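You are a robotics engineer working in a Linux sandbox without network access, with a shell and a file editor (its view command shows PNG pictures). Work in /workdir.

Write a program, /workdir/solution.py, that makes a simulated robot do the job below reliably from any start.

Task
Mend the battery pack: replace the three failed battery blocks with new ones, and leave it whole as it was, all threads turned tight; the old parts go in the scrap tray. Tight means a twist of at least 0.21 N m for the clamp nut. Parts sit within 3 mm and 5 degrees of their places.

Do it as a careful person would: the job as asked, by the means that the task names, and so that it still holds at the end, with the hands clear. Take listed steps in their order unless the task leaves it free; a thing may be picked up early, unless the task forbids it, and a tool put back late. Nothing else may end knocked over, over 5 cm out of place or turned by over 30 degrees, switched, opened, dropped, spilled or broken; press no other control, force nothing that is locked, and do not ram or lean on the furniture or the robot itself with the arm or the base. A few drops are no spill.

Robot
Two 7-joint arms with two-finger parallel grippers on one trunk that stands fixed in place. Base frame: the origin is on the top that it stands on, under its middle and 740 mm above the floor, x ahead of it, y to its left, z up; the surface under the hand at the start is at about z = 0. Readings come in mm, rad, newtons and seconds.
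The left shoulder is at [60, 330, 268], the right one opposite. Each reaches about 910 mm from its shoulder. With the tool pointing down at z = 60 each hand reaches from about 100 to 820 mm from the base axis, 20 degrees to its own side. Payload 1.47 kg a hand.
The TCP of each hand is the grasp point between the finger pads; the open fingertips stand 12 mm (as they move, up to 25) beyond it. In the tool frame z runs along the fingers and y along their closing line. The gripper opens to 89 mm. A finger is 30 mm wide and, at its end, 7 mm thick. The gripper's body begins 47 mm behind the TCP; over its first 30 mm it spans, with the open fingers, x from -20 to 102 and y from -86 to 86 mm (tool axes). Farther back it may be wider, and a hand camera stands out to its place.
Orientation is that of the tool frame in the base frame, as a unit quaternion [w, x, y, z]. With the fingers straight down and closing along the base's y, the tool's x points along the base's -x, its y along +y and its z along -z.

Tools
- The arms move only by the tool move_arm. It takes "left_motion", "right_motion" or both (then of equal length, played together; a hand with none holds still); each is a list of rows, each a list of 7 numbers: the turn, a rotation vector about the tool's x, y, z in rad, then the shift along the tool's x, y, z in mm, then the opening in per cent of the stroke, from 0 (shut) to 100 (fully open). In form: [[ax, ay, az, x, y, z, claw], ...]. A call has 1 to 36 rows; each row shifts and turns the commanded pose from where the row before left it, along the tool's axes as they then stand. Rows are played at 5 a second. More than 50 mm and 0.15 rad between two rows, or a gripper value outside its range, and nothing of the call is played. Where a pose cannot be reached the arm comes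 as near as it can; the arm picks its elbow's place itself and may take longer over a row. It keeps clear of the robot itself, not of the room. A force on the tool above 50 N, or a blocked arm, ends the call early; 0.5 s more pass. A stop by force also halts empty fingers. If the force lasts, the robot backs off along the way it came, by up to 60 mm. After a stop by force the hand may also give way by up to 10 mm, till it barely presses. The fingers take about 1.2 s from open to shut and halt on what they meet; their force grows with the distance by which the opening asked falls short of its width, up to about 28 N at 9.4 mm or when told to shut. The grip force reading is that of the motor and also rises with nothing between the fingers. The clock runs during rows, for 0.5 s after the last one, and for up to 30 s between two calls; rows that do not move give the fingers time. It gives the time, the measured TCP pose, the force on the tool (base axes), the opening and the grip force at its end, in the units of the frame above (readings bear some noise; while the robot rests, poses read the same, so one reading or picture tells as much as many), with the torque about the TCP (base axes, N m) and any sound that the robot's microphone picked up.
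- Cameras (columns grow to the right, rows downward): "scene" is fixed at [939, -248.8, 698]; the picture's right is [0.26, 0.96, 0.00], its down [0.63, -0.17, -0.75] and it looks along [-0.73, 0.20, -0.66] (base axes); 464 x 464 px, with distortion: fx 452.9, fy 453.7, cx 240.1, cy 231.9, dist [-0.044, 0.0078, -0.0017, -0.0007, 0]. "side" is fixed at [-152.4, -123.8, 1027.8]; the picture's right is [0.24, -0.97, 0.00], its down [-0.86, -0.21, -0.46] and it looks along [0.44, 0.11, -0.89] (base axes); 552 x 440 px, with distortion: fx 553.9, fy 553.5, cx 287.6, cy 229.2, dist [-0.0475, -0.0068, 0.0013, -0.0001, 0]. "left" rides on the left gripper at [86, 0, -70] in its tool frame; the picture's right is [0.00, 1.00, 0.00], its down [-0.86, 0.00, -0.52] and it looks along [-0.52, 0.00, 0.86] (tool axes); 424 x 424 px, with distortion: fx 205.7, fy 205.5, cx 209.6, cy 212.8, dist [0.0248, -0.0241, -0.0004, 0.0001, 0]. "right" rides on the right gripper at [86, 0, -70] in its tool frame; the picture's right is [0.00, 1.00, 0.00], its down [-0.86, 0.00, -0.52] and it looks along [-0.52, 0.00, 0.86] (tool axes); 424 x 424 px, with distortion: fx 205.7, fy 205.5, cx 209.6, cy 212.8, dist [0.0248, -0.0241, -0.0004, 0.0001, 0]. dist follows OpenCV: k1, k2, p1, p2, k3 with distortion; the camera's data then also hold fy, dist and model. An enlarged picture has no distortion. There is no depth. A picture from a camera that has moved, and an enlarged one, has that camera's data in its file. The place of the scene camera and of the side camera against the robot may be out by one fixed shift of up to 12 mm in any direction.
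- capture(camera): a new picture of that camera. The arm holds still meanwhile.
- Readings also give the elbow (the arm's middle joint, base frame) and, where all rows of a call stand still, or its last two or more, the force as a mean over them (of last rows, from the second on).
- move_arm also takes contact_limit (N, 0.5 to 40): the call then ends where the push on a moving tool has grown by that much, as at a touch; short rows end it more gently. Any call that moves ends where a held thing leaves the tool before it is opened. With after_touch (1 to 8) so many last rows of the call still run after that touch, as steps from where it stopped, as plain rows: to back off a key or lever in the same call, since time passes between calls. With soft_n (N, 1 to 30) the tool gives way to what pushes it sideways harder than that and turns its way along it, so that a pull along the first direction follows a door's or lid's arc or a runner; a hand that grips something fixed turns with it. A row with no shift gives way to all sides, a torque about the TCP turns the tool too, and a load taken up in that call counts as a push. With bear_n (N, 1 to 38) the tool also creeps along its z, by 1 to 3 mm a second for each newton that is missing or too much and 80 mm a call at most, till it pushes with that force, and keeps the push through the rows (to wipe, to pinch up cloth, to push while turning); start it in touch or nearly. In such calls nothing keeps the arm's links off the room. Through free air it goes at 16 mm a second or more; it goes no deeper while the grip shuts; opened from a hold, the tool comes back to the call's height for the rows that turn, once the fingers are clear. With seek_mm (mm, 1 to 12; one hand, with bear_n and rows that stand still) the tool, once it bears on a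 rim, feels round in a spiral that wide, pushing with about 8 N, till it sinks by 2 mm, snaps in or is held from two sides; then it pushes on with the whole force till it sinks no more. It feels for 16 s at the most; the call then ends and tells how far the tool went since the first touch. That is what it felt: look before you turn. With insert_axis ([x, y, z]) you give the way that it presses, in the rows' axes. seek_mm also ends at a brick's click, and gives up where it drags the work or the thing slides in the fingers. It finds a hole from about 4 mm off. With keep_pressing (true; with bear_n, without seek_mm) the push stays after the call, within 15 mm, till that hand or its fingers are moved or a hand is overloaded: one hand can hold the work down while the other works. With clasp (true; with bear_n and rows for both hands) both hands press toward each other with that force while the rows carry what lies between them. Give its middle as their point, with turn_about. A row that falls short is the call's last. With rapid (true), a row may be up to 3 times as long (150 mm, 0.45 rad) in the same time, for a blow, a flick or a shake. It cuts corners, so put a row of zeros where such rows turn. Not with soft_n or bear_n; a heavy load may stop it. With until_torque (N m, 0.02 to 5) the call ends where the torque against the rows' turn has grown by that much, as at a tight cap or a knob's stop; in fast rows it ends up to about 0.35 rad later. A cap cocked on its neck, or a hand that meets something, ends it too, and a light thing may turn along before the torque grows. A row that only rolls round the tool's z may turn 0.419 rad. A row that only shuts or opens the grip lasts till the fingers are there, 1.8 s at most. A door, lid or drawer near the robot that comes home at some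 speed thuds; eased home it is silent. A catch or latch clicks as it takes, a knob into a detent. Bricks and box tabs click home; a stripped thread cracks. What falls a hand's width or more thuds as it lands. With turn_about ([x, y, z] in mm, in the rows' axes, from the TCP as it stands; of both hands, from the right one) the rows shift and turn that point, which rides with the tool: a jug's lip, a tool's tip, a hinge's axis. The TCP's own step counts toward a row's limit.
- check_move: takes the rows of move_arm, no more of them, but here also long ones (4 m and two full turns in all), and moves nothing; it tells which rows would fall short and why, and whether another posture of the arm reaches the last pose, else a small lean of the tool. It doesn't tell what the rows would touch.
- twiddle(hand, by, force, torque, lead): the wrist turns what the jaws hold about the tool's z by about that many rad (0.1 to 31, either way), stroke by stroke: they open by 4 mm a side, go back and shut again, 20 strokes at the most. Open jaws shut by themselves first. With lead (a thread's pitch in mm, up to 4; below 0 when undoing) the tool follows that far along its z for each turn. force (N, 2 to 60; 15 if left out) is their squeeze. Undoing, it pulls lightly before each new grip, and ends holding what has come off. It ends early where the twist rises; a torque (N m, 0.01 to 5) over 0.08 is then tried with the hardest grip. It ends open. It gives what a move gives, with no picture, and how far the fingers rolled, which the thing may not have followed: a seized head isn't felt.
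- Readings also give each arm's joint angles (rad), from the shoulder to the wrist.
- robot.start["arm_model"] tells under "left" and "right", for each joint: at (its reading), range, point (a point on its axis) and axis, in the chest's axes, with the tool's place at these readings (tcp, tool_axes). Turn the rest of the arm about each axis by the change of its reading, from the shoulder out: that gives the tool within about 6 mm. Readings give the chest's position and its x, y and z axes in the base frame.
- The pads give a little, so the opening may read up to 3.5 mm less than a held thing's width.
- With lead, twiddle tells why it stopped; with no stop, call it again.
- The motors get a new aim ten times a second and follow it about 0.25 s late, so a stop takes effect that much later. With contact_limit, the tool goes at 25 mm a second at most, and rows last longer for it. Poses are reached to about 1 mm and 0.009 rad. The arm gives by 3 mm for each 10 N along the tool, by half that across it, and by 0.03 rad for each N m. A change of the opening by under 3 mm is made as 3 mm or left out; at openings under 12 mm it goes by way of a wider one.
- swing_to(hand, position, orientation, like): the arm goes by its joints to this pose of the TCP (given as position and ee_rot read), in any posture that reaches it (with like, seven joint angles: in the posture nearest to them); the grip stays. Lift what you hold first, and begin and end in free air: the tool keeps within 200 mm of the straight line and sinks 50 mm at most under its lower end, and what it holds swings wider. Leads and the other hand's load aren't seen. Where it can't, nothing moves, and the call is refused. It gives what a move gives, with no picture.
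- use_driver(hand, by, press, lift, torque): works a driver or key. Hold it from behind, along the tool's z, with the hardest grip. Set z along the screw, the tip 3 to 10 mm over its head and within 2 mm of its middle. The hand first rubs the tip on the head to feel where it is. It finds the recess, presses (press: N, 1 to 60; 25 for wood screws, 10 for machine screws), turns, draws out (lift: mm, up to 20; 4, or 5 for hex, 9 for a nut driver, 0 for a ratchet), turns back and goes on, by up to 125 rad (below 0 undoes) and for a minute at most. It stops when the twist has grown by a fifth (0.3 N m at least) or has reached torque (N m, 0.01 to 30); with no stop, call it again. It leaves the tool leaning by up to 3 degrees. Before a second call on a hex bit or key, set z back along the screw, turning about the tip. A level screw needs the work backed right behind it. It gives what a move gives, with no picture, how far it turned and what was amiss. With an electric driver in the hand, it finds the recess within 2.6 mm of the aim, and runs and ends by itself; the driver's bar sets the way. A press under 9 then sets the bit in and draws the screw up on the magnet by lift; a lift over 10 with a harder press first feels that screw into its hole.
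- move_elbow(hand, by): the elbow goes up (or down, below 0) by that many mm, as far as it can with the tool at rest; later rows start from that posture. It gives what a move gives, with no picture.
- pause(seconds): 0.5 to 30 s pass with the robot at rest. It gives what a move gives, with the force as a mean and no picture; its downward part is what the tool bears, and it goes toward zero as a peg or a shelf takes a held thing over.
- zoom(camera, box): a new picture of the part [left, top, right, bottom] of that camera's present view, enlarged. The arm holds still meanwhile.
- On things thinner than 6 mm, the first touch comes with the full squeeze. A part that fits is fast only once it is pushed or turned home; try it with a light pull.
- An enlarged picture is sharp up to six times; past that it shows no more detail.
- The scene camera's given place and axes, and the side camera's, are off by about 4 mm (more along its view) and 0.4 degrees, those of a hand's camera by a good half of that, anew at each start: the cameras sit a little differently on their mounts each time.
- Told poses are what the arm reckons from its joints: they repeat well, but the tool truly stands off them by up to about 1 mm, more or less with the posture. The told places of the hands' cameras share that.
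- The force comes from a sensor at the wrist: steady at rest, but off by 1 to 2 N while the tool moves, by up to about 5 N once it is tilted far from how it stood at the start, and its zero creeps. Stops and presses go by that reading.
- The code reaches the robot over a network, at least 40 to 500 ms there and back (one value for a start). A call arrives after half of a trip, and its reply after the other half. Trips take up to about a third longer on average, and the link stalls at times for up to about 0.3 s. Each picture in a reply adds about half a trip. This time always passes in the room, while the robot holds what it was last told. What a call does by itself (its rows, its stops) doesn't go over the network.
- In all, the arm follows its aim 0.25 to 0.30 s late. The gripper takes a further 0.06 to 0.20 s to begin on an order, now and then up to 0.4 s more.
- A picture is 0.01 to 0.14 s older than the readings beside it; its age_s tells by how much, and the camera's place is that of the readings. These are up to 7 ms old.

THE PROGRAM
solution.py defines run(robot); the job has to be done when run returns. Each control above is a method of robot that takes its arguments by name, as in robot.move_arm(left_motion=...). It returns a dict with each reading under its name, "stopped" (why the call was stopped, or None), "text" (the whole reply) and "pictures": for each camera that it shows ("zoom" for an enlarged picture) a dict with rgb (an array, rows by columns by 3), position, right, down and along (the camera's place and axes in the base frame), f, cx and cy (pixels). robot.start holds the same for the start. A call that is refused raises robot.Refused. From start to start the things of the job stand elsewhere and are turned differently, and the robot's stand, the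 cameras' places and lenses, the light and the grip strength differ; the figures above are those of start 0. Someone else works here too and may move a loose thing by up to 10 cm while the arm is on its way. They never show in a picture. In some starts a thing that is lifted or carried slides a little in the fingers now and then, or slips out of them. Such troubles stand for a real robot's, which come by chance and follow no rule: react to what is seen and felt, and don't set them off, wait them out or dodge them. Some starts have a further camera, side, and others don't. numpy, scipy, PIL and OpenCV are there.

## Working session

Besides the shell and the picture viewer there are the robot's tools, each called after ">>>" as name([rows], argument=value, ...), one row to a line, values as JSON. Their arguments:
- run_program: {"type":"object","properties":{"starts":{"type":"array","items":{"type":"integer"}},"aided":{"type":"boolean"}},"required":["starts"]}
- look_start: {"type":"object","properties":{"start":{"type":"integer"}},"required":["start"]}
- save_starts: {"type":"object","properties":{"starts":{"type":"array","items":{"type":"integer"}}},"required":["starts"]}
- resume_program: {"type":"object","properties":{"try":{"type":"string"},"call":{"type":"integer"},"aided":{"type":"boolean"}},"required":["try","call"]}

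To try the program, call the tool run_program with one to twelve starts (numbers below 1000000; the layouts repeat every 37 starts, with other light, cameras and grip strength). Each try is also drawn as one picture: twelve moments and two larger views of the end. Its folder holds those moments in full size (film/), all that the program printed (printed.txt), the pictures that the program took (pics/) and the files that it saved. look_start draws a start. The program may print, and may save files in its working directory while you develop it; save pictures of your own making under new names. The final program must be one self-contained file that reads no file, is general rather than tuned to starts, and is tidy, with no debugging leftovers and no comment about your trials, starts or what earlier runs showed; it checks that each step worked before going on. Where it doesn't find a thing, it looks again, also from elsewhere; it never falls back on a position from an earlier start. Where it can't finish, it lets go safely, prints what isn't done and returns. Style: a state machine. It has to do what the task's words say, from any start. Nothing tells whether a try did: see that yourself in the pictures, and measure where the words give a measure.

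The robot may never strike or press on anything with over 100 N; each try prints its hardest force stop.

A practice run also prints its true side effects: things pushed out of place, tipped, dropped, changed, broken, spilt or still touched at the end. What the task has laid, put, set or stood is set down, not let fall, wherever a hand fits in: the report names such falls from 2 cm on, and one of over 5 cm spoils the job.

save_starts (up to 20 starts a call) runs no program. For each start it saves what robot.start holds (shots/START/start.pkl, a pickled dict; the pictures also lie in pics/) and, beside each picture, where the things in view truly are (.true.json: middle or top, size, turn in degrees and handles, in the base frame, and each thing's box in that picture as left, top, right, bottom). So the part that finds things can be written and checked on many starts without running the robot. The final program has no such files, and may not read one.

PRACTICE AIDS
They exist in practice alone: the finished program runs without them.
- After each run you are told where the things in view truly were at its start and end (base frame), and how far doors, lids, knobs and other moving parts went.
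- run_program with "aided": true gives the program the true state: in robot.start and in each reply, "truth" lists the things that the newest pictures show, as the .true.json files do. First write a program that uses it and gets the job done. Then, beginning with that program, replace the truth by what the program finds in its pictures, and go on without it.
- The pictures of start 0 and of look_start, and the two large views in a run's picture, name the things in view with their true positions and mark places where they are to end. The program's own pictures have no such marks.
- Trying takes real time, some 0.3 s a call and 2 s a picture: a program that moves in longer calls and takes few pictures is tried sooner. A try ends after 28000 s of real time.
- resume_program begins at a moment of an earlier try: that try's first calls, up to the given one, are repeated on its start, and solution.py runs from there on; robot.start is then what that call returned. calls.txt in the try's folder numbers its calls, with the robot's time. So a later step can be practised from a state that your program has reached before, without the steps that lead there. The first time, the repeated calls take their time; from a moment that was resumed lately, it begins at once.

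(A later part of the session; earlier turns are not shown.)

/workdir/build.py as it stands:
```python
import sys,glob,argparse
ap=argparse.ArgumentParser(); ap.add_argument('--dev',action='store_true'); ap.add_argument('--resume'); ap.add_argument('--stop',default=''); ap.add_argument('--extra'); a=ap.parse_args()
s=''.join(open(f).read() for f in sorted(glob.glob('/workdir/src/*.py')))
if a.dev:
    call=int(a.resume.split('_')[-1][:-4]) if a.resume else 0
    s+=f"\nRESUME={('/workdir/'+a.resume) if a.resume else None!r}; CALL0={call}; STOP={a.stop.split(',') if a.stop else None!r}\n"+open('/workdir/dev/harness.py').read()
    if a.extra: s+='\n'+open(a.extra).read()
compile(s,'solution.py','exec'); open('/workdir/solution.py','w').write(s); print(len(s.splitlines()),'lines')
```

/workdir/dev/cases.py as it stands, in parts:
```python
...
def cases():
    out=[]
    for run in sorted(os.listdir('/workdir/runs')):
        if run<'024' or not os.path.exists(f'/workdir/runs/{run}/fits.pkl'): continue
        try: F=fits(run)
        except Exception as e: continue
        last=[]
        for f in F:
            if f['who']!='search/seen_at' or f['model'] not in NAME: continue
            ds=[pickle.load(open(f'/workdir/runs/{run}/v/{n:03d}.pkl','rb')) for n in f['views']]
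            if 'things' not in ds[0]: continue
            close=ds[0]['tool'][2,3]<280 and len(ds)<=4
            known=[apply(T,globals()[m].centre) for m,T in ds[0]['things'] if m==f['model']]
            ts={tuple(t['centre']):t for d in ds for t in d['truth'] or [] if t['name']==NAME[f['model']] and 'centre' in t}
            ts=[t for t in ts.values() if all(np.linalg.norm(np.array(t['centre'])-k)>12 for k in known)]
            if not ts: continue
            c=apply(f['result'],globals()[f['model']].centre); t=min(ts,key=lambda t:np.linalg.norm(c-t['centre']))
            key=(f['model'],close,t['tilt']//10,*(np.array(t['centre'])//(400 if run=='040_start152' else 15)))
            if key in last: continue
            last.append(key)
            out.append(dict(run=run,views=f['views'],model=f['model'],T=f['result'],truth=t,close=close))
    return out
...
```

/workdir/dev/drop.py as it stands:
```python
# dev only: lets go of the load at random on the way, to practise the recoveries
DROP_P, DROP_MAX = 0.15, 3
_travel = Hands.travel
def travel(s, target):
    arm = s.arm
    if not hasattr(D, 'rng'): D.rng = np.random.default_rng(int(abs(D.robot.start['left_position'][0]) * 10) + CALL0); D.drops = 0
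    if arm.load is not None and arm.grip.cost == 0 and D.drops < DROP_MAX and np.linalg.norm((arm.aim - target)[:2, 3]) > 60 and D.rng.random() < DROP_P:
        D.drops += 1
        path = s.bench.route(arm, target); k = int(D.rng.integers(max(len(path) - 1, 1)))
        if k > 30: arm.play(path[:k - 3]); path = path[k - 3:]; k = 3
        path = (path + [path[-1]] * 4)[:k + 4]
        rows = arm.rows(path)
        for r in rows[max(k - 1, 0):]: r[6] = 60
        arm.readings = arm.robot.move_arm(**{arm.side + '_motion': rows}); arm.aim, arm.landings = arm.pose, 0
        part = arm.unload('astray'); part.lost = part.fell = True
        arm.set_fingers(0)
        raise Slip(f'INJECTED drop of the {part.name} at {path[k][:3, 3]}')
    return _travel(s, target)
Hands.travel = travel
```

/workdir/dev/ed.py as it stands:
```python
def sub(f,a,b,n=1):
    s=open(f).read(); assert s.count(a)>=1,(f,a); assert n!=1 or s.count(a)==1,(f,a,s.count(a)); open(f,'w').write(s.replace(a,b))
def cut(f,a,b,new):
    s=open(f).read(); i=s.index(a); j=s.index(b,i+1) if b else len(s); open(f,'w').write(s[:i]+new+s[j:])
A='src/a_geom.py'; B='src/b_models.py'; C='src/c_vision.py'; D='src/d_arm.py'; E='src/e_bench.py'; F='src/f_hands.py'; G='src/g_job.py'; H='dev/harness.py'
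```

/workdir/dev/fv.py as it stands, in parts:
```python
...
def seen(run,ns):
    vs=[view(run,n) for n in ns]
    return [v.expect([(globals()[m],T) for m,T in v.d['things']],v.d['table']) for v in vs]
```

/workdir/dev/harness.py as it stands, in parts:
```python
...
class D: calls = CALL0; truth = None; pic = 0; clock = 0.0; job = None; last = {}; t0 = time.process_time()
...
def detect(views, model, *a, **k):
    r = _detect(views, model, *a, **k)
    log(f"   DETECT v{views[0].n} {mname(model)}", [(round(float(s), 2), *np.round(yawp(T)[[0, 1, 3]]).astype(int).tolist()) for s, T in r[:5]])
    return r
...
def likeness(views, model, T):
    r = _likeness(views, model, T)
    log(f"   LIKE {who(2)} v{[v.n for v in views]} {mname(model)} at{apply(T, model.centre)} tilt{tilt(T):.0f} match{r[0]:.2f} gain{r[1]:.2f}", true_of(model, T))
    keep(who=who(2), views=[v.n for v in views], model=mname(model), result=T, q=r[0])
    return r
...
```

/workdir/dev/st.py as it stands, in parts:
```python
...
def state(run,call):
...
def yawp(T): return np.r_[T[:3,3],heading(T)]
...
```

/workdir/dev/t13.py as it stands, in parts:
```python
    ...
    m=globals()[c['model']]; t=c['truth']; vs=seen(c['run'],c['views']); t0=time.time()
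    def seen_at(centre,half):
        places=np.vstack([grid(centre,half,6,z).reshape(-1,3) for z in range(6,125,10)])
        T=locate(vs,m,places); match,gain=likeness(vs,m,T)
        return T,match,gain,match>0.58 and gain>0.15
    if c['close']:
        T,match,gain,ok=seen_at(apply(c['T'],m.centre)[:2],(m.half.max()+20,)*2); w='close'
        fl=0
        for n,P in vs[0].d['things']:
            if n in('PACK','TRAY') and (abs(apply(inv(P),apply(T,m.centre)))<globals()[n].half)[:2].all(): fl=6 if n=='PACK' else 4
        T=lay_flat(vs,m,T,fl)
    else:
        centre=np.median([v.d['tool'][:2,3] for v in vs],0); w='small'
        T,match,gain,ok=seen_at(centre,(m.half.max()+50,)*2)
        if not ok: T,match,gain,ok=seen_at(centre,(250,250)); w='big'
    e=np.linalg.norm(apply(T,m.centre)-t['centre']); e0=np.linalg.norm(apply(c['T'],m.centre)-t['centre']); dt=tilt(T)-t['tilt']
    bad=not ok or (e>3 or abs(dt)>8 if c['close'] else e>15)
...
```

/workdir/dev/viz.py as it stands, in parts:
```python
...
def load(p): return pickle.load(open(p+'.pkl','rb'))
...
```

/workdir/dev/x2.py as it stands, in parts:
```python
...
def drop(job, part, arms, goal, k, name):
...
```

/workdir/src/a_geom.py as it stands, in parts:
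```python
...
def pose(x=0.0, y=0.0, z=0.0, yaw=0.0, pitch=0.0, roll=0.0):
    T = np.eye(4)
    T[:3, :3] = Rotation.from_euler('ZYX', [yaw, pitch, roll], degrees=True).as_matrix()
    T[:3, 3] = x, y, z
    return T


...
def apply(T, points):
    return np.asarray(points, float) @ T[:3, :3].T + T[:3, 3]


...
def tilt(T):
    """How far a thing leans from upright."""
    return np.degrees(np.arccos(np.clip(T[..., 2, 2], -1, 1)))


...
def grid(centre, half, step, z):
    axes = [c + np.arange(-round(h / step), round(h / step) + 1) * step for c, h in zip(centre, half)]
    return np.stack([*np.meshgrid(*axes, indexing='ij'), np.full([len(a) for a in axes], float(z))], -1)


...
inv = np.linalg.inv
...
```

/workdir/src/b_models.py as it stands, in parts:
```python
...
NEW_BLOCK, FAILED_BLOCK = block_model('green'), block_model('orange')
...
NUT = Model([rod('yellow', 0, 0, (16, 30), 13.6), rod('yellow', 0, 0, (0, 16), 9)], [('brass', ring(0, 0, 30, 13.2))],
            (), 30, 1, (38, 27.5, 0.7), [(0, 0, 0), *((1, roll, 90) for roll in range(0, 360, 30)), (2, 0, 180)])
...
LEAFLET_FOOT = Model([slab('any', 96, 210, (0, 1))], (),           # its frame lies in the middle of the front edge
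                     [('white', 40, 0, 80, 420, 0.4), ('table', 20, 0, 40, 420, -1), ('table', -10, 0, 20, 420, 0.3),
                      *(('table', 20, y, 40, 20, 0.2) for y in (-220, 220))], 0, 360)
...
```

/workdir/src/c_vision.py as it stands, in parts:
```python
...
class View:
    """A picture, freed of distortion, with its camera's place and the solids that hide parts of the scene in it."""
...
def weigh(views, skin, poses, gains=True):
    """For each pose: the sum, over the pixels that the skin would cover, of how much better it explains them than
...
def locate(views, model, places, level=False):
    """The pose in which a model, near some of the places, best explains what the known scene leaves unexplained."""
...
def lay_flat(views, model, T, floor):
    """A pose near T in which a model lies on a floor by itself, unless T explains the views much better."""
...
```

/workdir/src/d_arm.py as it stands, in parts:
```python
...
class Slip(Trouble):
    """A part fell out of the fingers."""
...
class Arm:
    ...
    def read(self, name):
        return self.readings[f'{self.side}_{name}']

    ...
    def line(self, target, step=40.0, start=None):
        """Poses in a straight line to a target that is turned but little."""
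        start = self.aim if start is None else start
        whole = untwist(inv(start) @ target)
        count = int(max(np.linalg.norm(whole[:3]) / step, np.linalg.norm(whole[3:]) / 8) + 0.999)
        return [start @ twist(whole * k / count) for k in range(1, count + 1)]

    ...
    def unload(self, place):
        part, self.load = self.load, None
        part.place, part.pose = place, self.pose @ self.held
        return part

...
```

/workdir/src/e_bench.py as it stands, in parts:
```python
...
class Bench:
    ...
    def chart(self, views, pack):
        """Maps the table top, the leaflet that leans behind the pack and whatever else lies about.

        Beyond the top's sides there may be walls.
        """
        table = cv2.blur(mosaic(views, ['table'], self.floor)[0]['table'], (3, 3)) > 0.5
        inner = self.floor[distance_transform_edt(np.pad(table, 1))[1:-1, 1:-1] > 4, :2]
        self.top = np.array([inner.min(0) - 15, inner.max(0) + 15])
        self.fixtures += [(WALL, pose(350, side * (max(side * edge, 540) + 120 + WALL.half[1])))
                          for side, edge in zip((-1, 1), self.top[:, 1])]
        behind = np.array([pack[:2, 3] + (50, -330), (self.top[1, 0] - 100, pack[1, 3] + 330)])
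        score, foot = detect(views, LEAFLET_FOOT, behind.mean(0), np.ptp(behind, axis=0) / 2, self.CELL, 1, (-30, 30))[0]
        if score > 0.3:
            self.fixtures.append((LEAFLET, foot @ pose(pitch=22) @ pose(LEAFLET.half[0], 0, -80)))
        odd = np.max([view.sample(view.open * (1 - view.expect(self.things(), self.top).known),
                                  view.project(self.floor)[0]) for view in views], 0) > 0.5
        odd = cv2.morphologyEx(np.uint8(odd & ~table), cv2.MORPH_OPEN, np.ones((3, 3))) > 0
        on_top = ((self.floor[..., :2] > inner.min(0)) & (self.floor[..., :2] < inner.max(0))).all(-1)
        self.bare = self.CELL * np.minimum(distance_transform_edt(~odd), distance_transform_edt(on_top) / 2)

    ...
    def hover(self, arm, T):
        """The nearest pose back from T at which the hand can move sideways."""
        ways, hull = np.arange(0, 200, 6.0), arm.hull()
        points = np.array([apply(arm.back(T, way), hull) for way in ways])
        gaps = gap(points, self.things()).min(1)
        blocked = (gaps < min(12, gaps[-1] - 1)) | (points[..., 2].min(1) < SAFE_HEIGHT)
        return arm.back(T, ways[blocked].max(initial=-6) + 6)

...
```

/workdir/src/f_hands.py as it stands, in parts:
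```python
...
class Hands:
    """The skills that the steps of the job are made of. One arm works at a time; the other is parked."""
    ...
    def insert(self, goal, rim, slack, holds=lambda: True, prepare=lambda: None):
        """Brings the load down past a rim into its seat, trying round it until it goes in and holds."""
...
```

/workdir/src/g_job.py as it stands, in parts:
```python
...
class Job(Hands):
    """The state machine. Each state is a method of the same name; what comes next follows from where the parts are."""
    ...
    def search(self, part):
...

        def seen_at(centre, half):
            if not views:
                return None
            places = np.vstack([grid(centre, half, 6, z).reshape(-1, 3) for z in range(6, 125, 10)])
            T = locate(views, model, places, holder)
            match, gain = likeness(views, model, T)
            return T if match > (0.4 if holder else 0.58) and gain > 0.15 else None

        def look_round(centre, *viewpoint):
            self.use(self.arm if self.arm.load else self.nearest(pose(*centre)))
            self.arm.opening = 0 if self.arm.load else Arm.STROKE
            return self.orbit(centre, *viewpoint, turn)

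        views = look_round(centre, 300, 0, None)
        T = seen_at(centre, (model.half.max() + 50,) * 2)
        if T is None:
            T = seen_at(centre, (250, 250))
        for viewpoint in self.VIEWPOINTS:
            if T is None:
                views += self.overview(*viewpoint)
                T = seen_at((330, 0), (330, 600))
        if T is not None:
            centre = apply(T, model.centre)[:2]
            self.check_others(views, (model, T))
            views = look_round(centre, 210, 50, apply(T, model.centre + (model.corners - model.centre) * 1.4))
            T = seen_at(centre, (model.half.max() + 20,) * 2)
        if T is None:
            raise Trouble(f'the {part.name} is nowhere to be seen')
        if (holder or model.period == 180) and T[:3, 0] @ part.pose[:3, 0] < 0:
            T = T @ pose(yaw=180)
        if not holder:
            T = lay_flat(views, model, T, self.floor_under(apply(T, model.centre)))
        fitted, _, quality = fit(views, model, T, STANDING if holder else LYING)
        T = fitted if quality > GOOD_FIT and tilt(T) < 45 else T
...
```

```bash
cd /workdir/dev; cat > t12.py <<'E'
from fv import *
for run,ns,m,P in (('040_start158',[96,97,98,99],FAILED_BLOCK,pose(365.5,-165,6)),('040_start157',[41,42,43,44],FAILED_BLOCK,pose(365,-65,6)),('040_start157',[37,38,39,40],FAILED_BLOCK,pose(365,-65,6))):
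    vs=seen(run,ns); print(likeness(vs,m,P),weigh(vs,m.skin,P[None]))
    centre=np.median([v.d['tool'][:2,3] for v in vs],0)
    for h in (40,70,98):
        places=np.vstack([grid(centre,(h,h),6,z).reshape(-1,3) for z in range(6,125,10)])
        T=locate(vs,m,places); print('  ',centre,h,apply(T,m.centre),tilt(T),likeness(vs,m,T),weigh(vs,m.skin,T[None]))
for run,ns,m in (('040_start157',[158,159,160,161],NUT),('040_start154',[29,30,31,32],NUT),('040_start154',[40,41,42,43],NUT)):
    vs=seen(run,ns); centre=np.median([v.d['tool'][:2,3] for v in vs],0)
    for h in (65,250):
        places=np.vstack([grid(centre,(h,h),6,z).reshape(-1,3) for z in range(6,125,10)])
        T=locate(vs,m,places); print('  ',centre,h,apply(T,m.centre),tilt(T),likeness(vs,m,T),weigh(vs,m.skin,T[None])[0]*1000)
E
python t12.py | sed 's/np.float[0-9]*//g; s/, dtype=float32//g' | cut -c1-200
```

```text
((0.6883477609575509), (0.4749776523457411)) (array([0.07]), array([0.14]))
   [ 389.15 -228.15] 40 [ 366.55 -165.36   36.59] 2.4905867128570494 ((0.6955484571529504), (0.48408614924650756)) (array([0.07]), array([0.14]))
   [ 389.15 -228.15] 70 [ 366.95 -164.64   36.33] 2.5858541953236136 ((0.6951251821558105), (0.4878976168875564)) (array([0.07]), array([0.14]))
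   [ 389.15 -228.15] 98 [ 537.23 -169.53   40.27] 173.23916136256284 ((0.43872473738827206), (0.4234089363610099)) (array([0.08]), array([0.19]))
((0.6721471072323584), (0.4689831538228257)) (array([0.09]), array([0.2]))
   [367.75 -64.85] 40 [366.89 -65.59  38.44] 2.264853962059913 ((0.7052412445368725), (0.5071429896785573)) (array([0.1]), array([0.2]))
   [367.75 -64.85] 70 [366.25 -64.02  38.43] 2.5094820599264325 ((0.7073534733247742), (0.5109950501221622)) (array([0.1]), array([0.2]))
   [367.75 -64.85] 98 [366.64 -65.03  38.26] 1.6211429426532127 ((0.7065889087479431), (0.5146178365728827)) (array([0.1]), array([0.2]))
((0.6702401023552043), (0.4225508595668133)) (array([0.06]), array([0.15]))
   [ 385.1  -117.25] 40 [367.94 -65.12  37.95] 3.896232746774462 ((0.6741334927202105), (0.4404641525755081)) (array([0.07]), array([0.15]))
   [ 385.1  -117.25] 70 [368.4  -64.86  38.36] 4.686294425818589 ((0.6750397097164712), (0.43855119792177294)) (array([0.06]), array([0.15]))
   [ 385.1  -117.25] 98 [367.92 -65.27  38.19] 3.561170446840334 ((0.6757845478593978), (0.44147565459656224)) (array([0.07]), array([0.15]))
   [364.95 180.15] 65 [394.8  105.96  12.61] 50.93618517835954 ((0.8975540944424724), (0.24306092347038258)) [0.09]
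   [364.95 180.15] 250 [383.58 273.51  16.22] 169.04925722746611 ((0.9113825936240294), (0.899838398527874)) [26.28]
   [440.6  160.55] 65 [315.    95.98  11.7 ] 74.63740849899764 ((0.799124074660595), (0.3719887643661192)) [0.59]
   [440.6  160.55] 250 [330.88 136.96  92.99] 154.3354798151213 ((0.8977643749967602), (0.3538645285601387)) [16.07]
   [400.6  204.65] 65 [399.75 204.74  35.91] 179.96126054588808 ((0.9892691842250225), (0.9700568636870944)) [26.78]
   [400.6  204.65] 250 [400.52 206.87  20.5 ] 15.272505759321072 ((0.9604865721844279), (0.9084438666928557)) [25.18]
```

```bash
cd /workdir && python - <<'E'
import sys; sys.path.insert(0,'dev')
from ed import *
open(C,'a').write('''

def seek(views, model, centre, halves, level):
    """The likeliest pose of a model in windows of several sizes round a centre; None if the views show it in none."""
    best, most = None, 0.8 * model.half[:2].prod() / 300 ** 2
    for half in halves if views else ():
        places = np.vstack([grid(centre, np.broadcast_to(half, 2), 6, z).reshape(-1, 3) for z in range(6, 125, 10)])
        T = locate(views, model, places, level)
        (match, gain), total = likeness(views, model, T), weigh(views, model.skin, T[None])[0][0]
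        if match > (0.4 if level else 0.58) and gain > 0.15 and total > most:
            best, most = T, total
    return best
''')
cut(G,"        def seen_at(centre, half):","        def look_round","")
sub(G,"""        T = seen_at(centre, (model.half.max() + 50,) * 2)
        if T is None:
            T = seen_at(centre, (250, 250))
""","""        T = seek(views, model, centre, (50, 120, 250), holder)
""")
sub(G,"T = seen_at((330, 0), (330, 600))","T = seek(views, model, (330, 0), [(330, 600)], holder)")
sub(G,"T = seen_at(centre, (model.half.max() + 20,) * 2)","T = seek(views, model, centre, [model.half.max() + 20], holder)")
s=open('dev/t13.py').read()
i=s.index("    def seen_at"); j=s.index("    e=np.linalg")
s=s[:i]+"""    if c['close']:
        T=seek(vs,m,apply(c['T'],m.centre)[:2],[m.half.max()+20],False); w='close'
        fl=0
        for n,P in vs[0].d['things'] if T is not None else ():
            if n in('PACK','TRAY') and (abs(apply(inv(P),apply(T,m.centre)))<globals()[n].half)[:2].all(): fl=6 if n=='PACK' else 4
        if T is not None: T=lay_flat(vs,m,T,fl)
    else:
        T=seek(vs,m,np.median([v.d['tool'][:2,3] for v in vs],0),(50,120,250),False); w='first'
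    ok=T is not None; T=T if ok else np.eye(4); match,gain=likeness(vs,m,T)
"""+s[j:]
open('dev/t13.py','w').write(s)
E
cd dev; export OMP_NUM_THREADS=1 OPENBLAS_NUM_THREADS=1; (python t13.py 0 > ../tmp/l0.txt 2>&1 & python t13.py 1 > ../tmp/l1.txt 2>&1; wait); cat ../tmp/l[01].txt | grep -c ^ok; cat ../tmp/l[01].txt | grep -v ^ok | sort -k2,4; cat ../tmp/l[01].txt | awk '{print $(NF-2),$0}' | sort | head -8
```

```text
208
BAD 024 0    84 NEW_BLO close true z 48 t 90 | old e2.6 t89 | new e3.1 t90 m0.83 g0.64 0.4s
BAD 040 148 147 NUT     close true z 12 t 73 | old e1.0 t75 | new e1.9 t90 m0.90 g0.78 0.5s
BAD 040 149  55 NEW_BLO close true z 56 t 28 | old e2.7 t32 | new e3.1 t27 m0.82 g0.55 0.5s
BAD 040 154  40 NUT     first true z 15 t  0 | old e6.6 t18 | new e21.0 t180 m0.99 g0.97 1.1s
BAD 040 156 220 FAILED_ close true z 48 t 29 | old e3.8 t24 | new e3.5 t24 m0.73 g0.44 0.5s
m0.59 ok  038 81   63 NEW_BLO first true z 33 t  0 | old e1.9 t3 | new e11.7 t16 m0.59 g0.27 1.1s
m0.62 ok  039 129  55 NEW_BLO first true z 33 t  0 | old e2.0 t1 | new e1.1 t1 m0.62 g0.35 1.0s
m0.62 ok  040 148 107 BLACK_B close true z  8 t 90 | old e1.0 t85 | new e0.8 t90 m0.62 g0.54 0.4s
m0.62 ok  040 151 116 NEW_BLO first true z 33 t  0 | old e4.7 t2 | new e4.7 t2 m0.62 g0.39 1.0s
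m0.64 ok  024 3    56 NEW_BLO first true z 33 t  0 | old e2.9 t3 | new e2.2 t3 m0.64 g0.39 1.2s
m0.66 ok  039 114  51 NEW_BLO first true z 33 t  0 | old e1.5 t2 | new e1.6 t0 m0.66 g0.45 1.1s
m0.66 ok  039 123  51 NEW_BLO first true z 33 t  0 | old e3.9 t3 | new e4.1 t4 m0.66 g0.45 1.1s
m0.66 ok  039 123  65 NEW_BLO first true z 33 t  0 | old e2.7 t2 | new e2.3 t1 m0.66 g0.42 1.0s
```

```bash
cd /workdir && sed -i 's/(0.4 if level else 0.58)/(0.4 if level else 0.54)/' src/c_vision.py && python - <<'E'
import sys; sys.path.insert(0,'dev')
from st import *
xs=[state(f'040_start{n}',0).arms[0].readings['left_position'][0] for n in (152,156,158)]
print(xs)
s=open('dev/drop.py').read()
s+=f'''
Job.STATES = 85
OLD = {[float(x) for x in xs]}
_rise = Hands.rise
def rise(s):
    arm = s.arm
    if not hasattr(D, 'rng2'): D.rng2 = np.random.default_rng(int(abs(D.robot.start['left_position'][1]) * 10) + CALL0)
    caller = sys._getframe(1).f_code.co_name
    if arm.load is not None and float(D.robot.start['left_position'][0]) not in OLD and caller in ('pick', 'lift_bar', 'undo_nut') and getattr(D, 'drops', 0) < DROP_MAX and D.rng2.random() < 0.1:
        D.drops += 1
        path = arm.line(s.bench.hover(arm, arm.aim), 12)
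        if len(path) > 3:
            rows = arm.rows(path + [path[-1]] * 3); k = int(D.rng2.integers(len(path) - 3, len(path)))
            for r in rows[k:]: r[6] = min(100, (arm.width + 8) / 0.888)
            arm.readings = arm.robot.move_arm(**{{arm.side + '_motion': rows}}); arm.aim, arm.landings = arm.pose, 0
            part = arm.unload('astray'); part.lost = part.fell = True
            arm.opening = arm.width
            raise Slip(f'INJECTED drop of the {{part.name}} on lifting')
    return _rise(s)
Hands.rise = rise
'''
open('dev/drop2.py','w').write(s)
s=open('dev/cases.py').read().replace("f['who']!='search/seen_at'","f['who'] not in('search/seen_at','search/seek')"); open('dev/cases.py','w').write(s)
E
python build.py --dev --extra dev/drop2.py; awk 'length>120{print FILENAME": "FNR": "length}' src/*.py; cat > tmp/chk.py <<'E'
import sys; sys.path.insert(0,'/workdir/dev')
import st, fv, pickle, numpy as np
for run,ns,t,pk in pickle.load(open('/workdir/tmp/leaf.pkl','rb')):
    if run<'039_start123': continue
    job=st.state(run,0); nxt=sorted(int(f.split('_')[-1][:-4]) for f in __import__('glob').glob(f'/workdir/runs/{run}/state_*.pkl'))[1]
    job=st.state(run,nxt); old=job.bench.bare.copy(); top=job.bench.top.copy(); del job.bench.fixtures[3:]
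    vs=[]
    for n in ns:
        d=pickle.load(open(f'/workdir/runs/{run}/v/{n:03d}.pkl','rb')); p=dict(d['pic']); p['rgb']=fv.cv2.imdecode(p['png'],1); vs.append(st.View(p,d['mount'],d['cover']))
    job.bench.chart(vs,job.pack.pose); T=job.bench.fixtures[-1][1]
    print(run,(job.bench.top-top).ravel(),(old>12).sum(),(job.bench.bare>12).sum(),st.yawp(T)[[0,1,3]],t and (t['centre'][:2],t['yaw']+90))
E
python tmp/chk.py
```

```text
[439.2, 365.5, 382.9]
2165 lines
src/e_bench.py: 72: 121
039_start123 [0. 0. 0. 0.] 26173 26325 [550.55  98.68   2.64] ([587.0, 102.0], 3.0)
039_start124 [0. 0. 0. 0.] 25929 26008 [545.5   -8.68  11.23] ([584.0, -3.0], 11.0)
039_start127 [0. 0. 0. 0.] 26228 26293 [606.61  35.94   0.92] ([642.0, 38.0], 1.0)
039_start129 [0. 0. 0. 0.] 23807 23921 [ 502.56 -205.55   -2.51] ([542.0, -197.0], -4.0)
039_start80 [0. 0. 0. 0.] 25936 26002 [ 530.56 -138.55   -2.51] ([570.0, -138.0], -2.0)
039_start81 [0. 0. 0. 0.] 25620 25797 [547.56 -45.55  -2.51] ([587.0, -44.0], -1.0)
040_start148 [0. 0. 0. 0.] 26196 26279 [517.61  -6.06   0.92] ([556.0, -5.0], 2.0)
040_start149 [0. 0. 0. 0.] 26328 26467 [576.09 -26.75  -7.67] ([613.0, -33.0], -8.0)
040_start150 [0. 0. 0. 0.] 25431 25636 [608.55 -51.32   2.64] ([645.0, -50.0], 2.0)
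040_start151 [0. 0. 0. 0.] 25903 25943 [601.61  19.94   0.92] ([642.0, 21.0], 1.0)
040_start152 [0. 0. 0. 0.] 25830 25897 [583.45  14.42   4.36] ([620.0, 18.0], 5.0)
040_start153 [0. 0. 0. 0.] 26203 26370 [547.56 -57.55  -2.51] ([587.0, -61.0], -2.0)
040_start154 [0. 0. 0. 0.] 25887 25917 [ 532.56 -139.55   -2.51] ([570.0, -139.0], -2.0)
040_start155 [0. 0. 0. 0.] 25551 25855 [547.61 -44.81  -0.79] ([587.0, -44.0], -1.0)
040_start156 [0. 0. 0. 0.] 26244 26296 [518.61 -26.81  -0.79] ([556.0, -27.0], 0.0)
040_start157 [0. 0. 0. 0.] 25909 26216 [598.61  -7.06   0.92] None
040_start158 [0. 0. 0. 0.] 24394 25555 [498.61  36.94   0.92] ([538.0, 32.0], 1.0)
040_start159 [0. 0. 0. 0.] 24835 25131 [608.61 138.19  -0.79] ([647.0, 134.0], 0.0)
```

```bash
cd /workdir && python - <<'E'
import sys; sys.path.insert(0,'dev')
from ed import *
sub(E,"""        behind = np.array([pack[:2, 3] + (50, -330), (self.top[1, 0] - 100, pack[1, 3] + 330)])
        score, foot = detect(views, LEAFLET_FOOT, behind.mean(0), np.ptp(behind, axis=0) / 2, self.CELL, 1, (-30, 30))[0]
""","""        near, far = pack[:2, 3] + (50, -330), (self.top[1, 0] - 100, pack[1, 3] + 330)
        score, foot = detect(views, LEAFLET_FOOT, (near + far) / 2, (far - near) / 2, self.CELL, yaws=(-30, 30))[0]
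""")
E
python tmp/chk.py | tail -3; python build.py --dev --extra dev/drop2.py
```

```text
040_start157 [0. 0. 0. 0.] 25909 26216 [598.61  -7.06   0.92] None
040_start158 [0. 0. 0. 0.] 24394 25555 [498.61  36.94   0.92] ([538.0, 32.0], 1.0)
040_start159 [0. 0. 0. 0.] 24835 25131 [608.61 138.19  -0.79] ([647.0, 134.0], 0.0)
2165 lines
```

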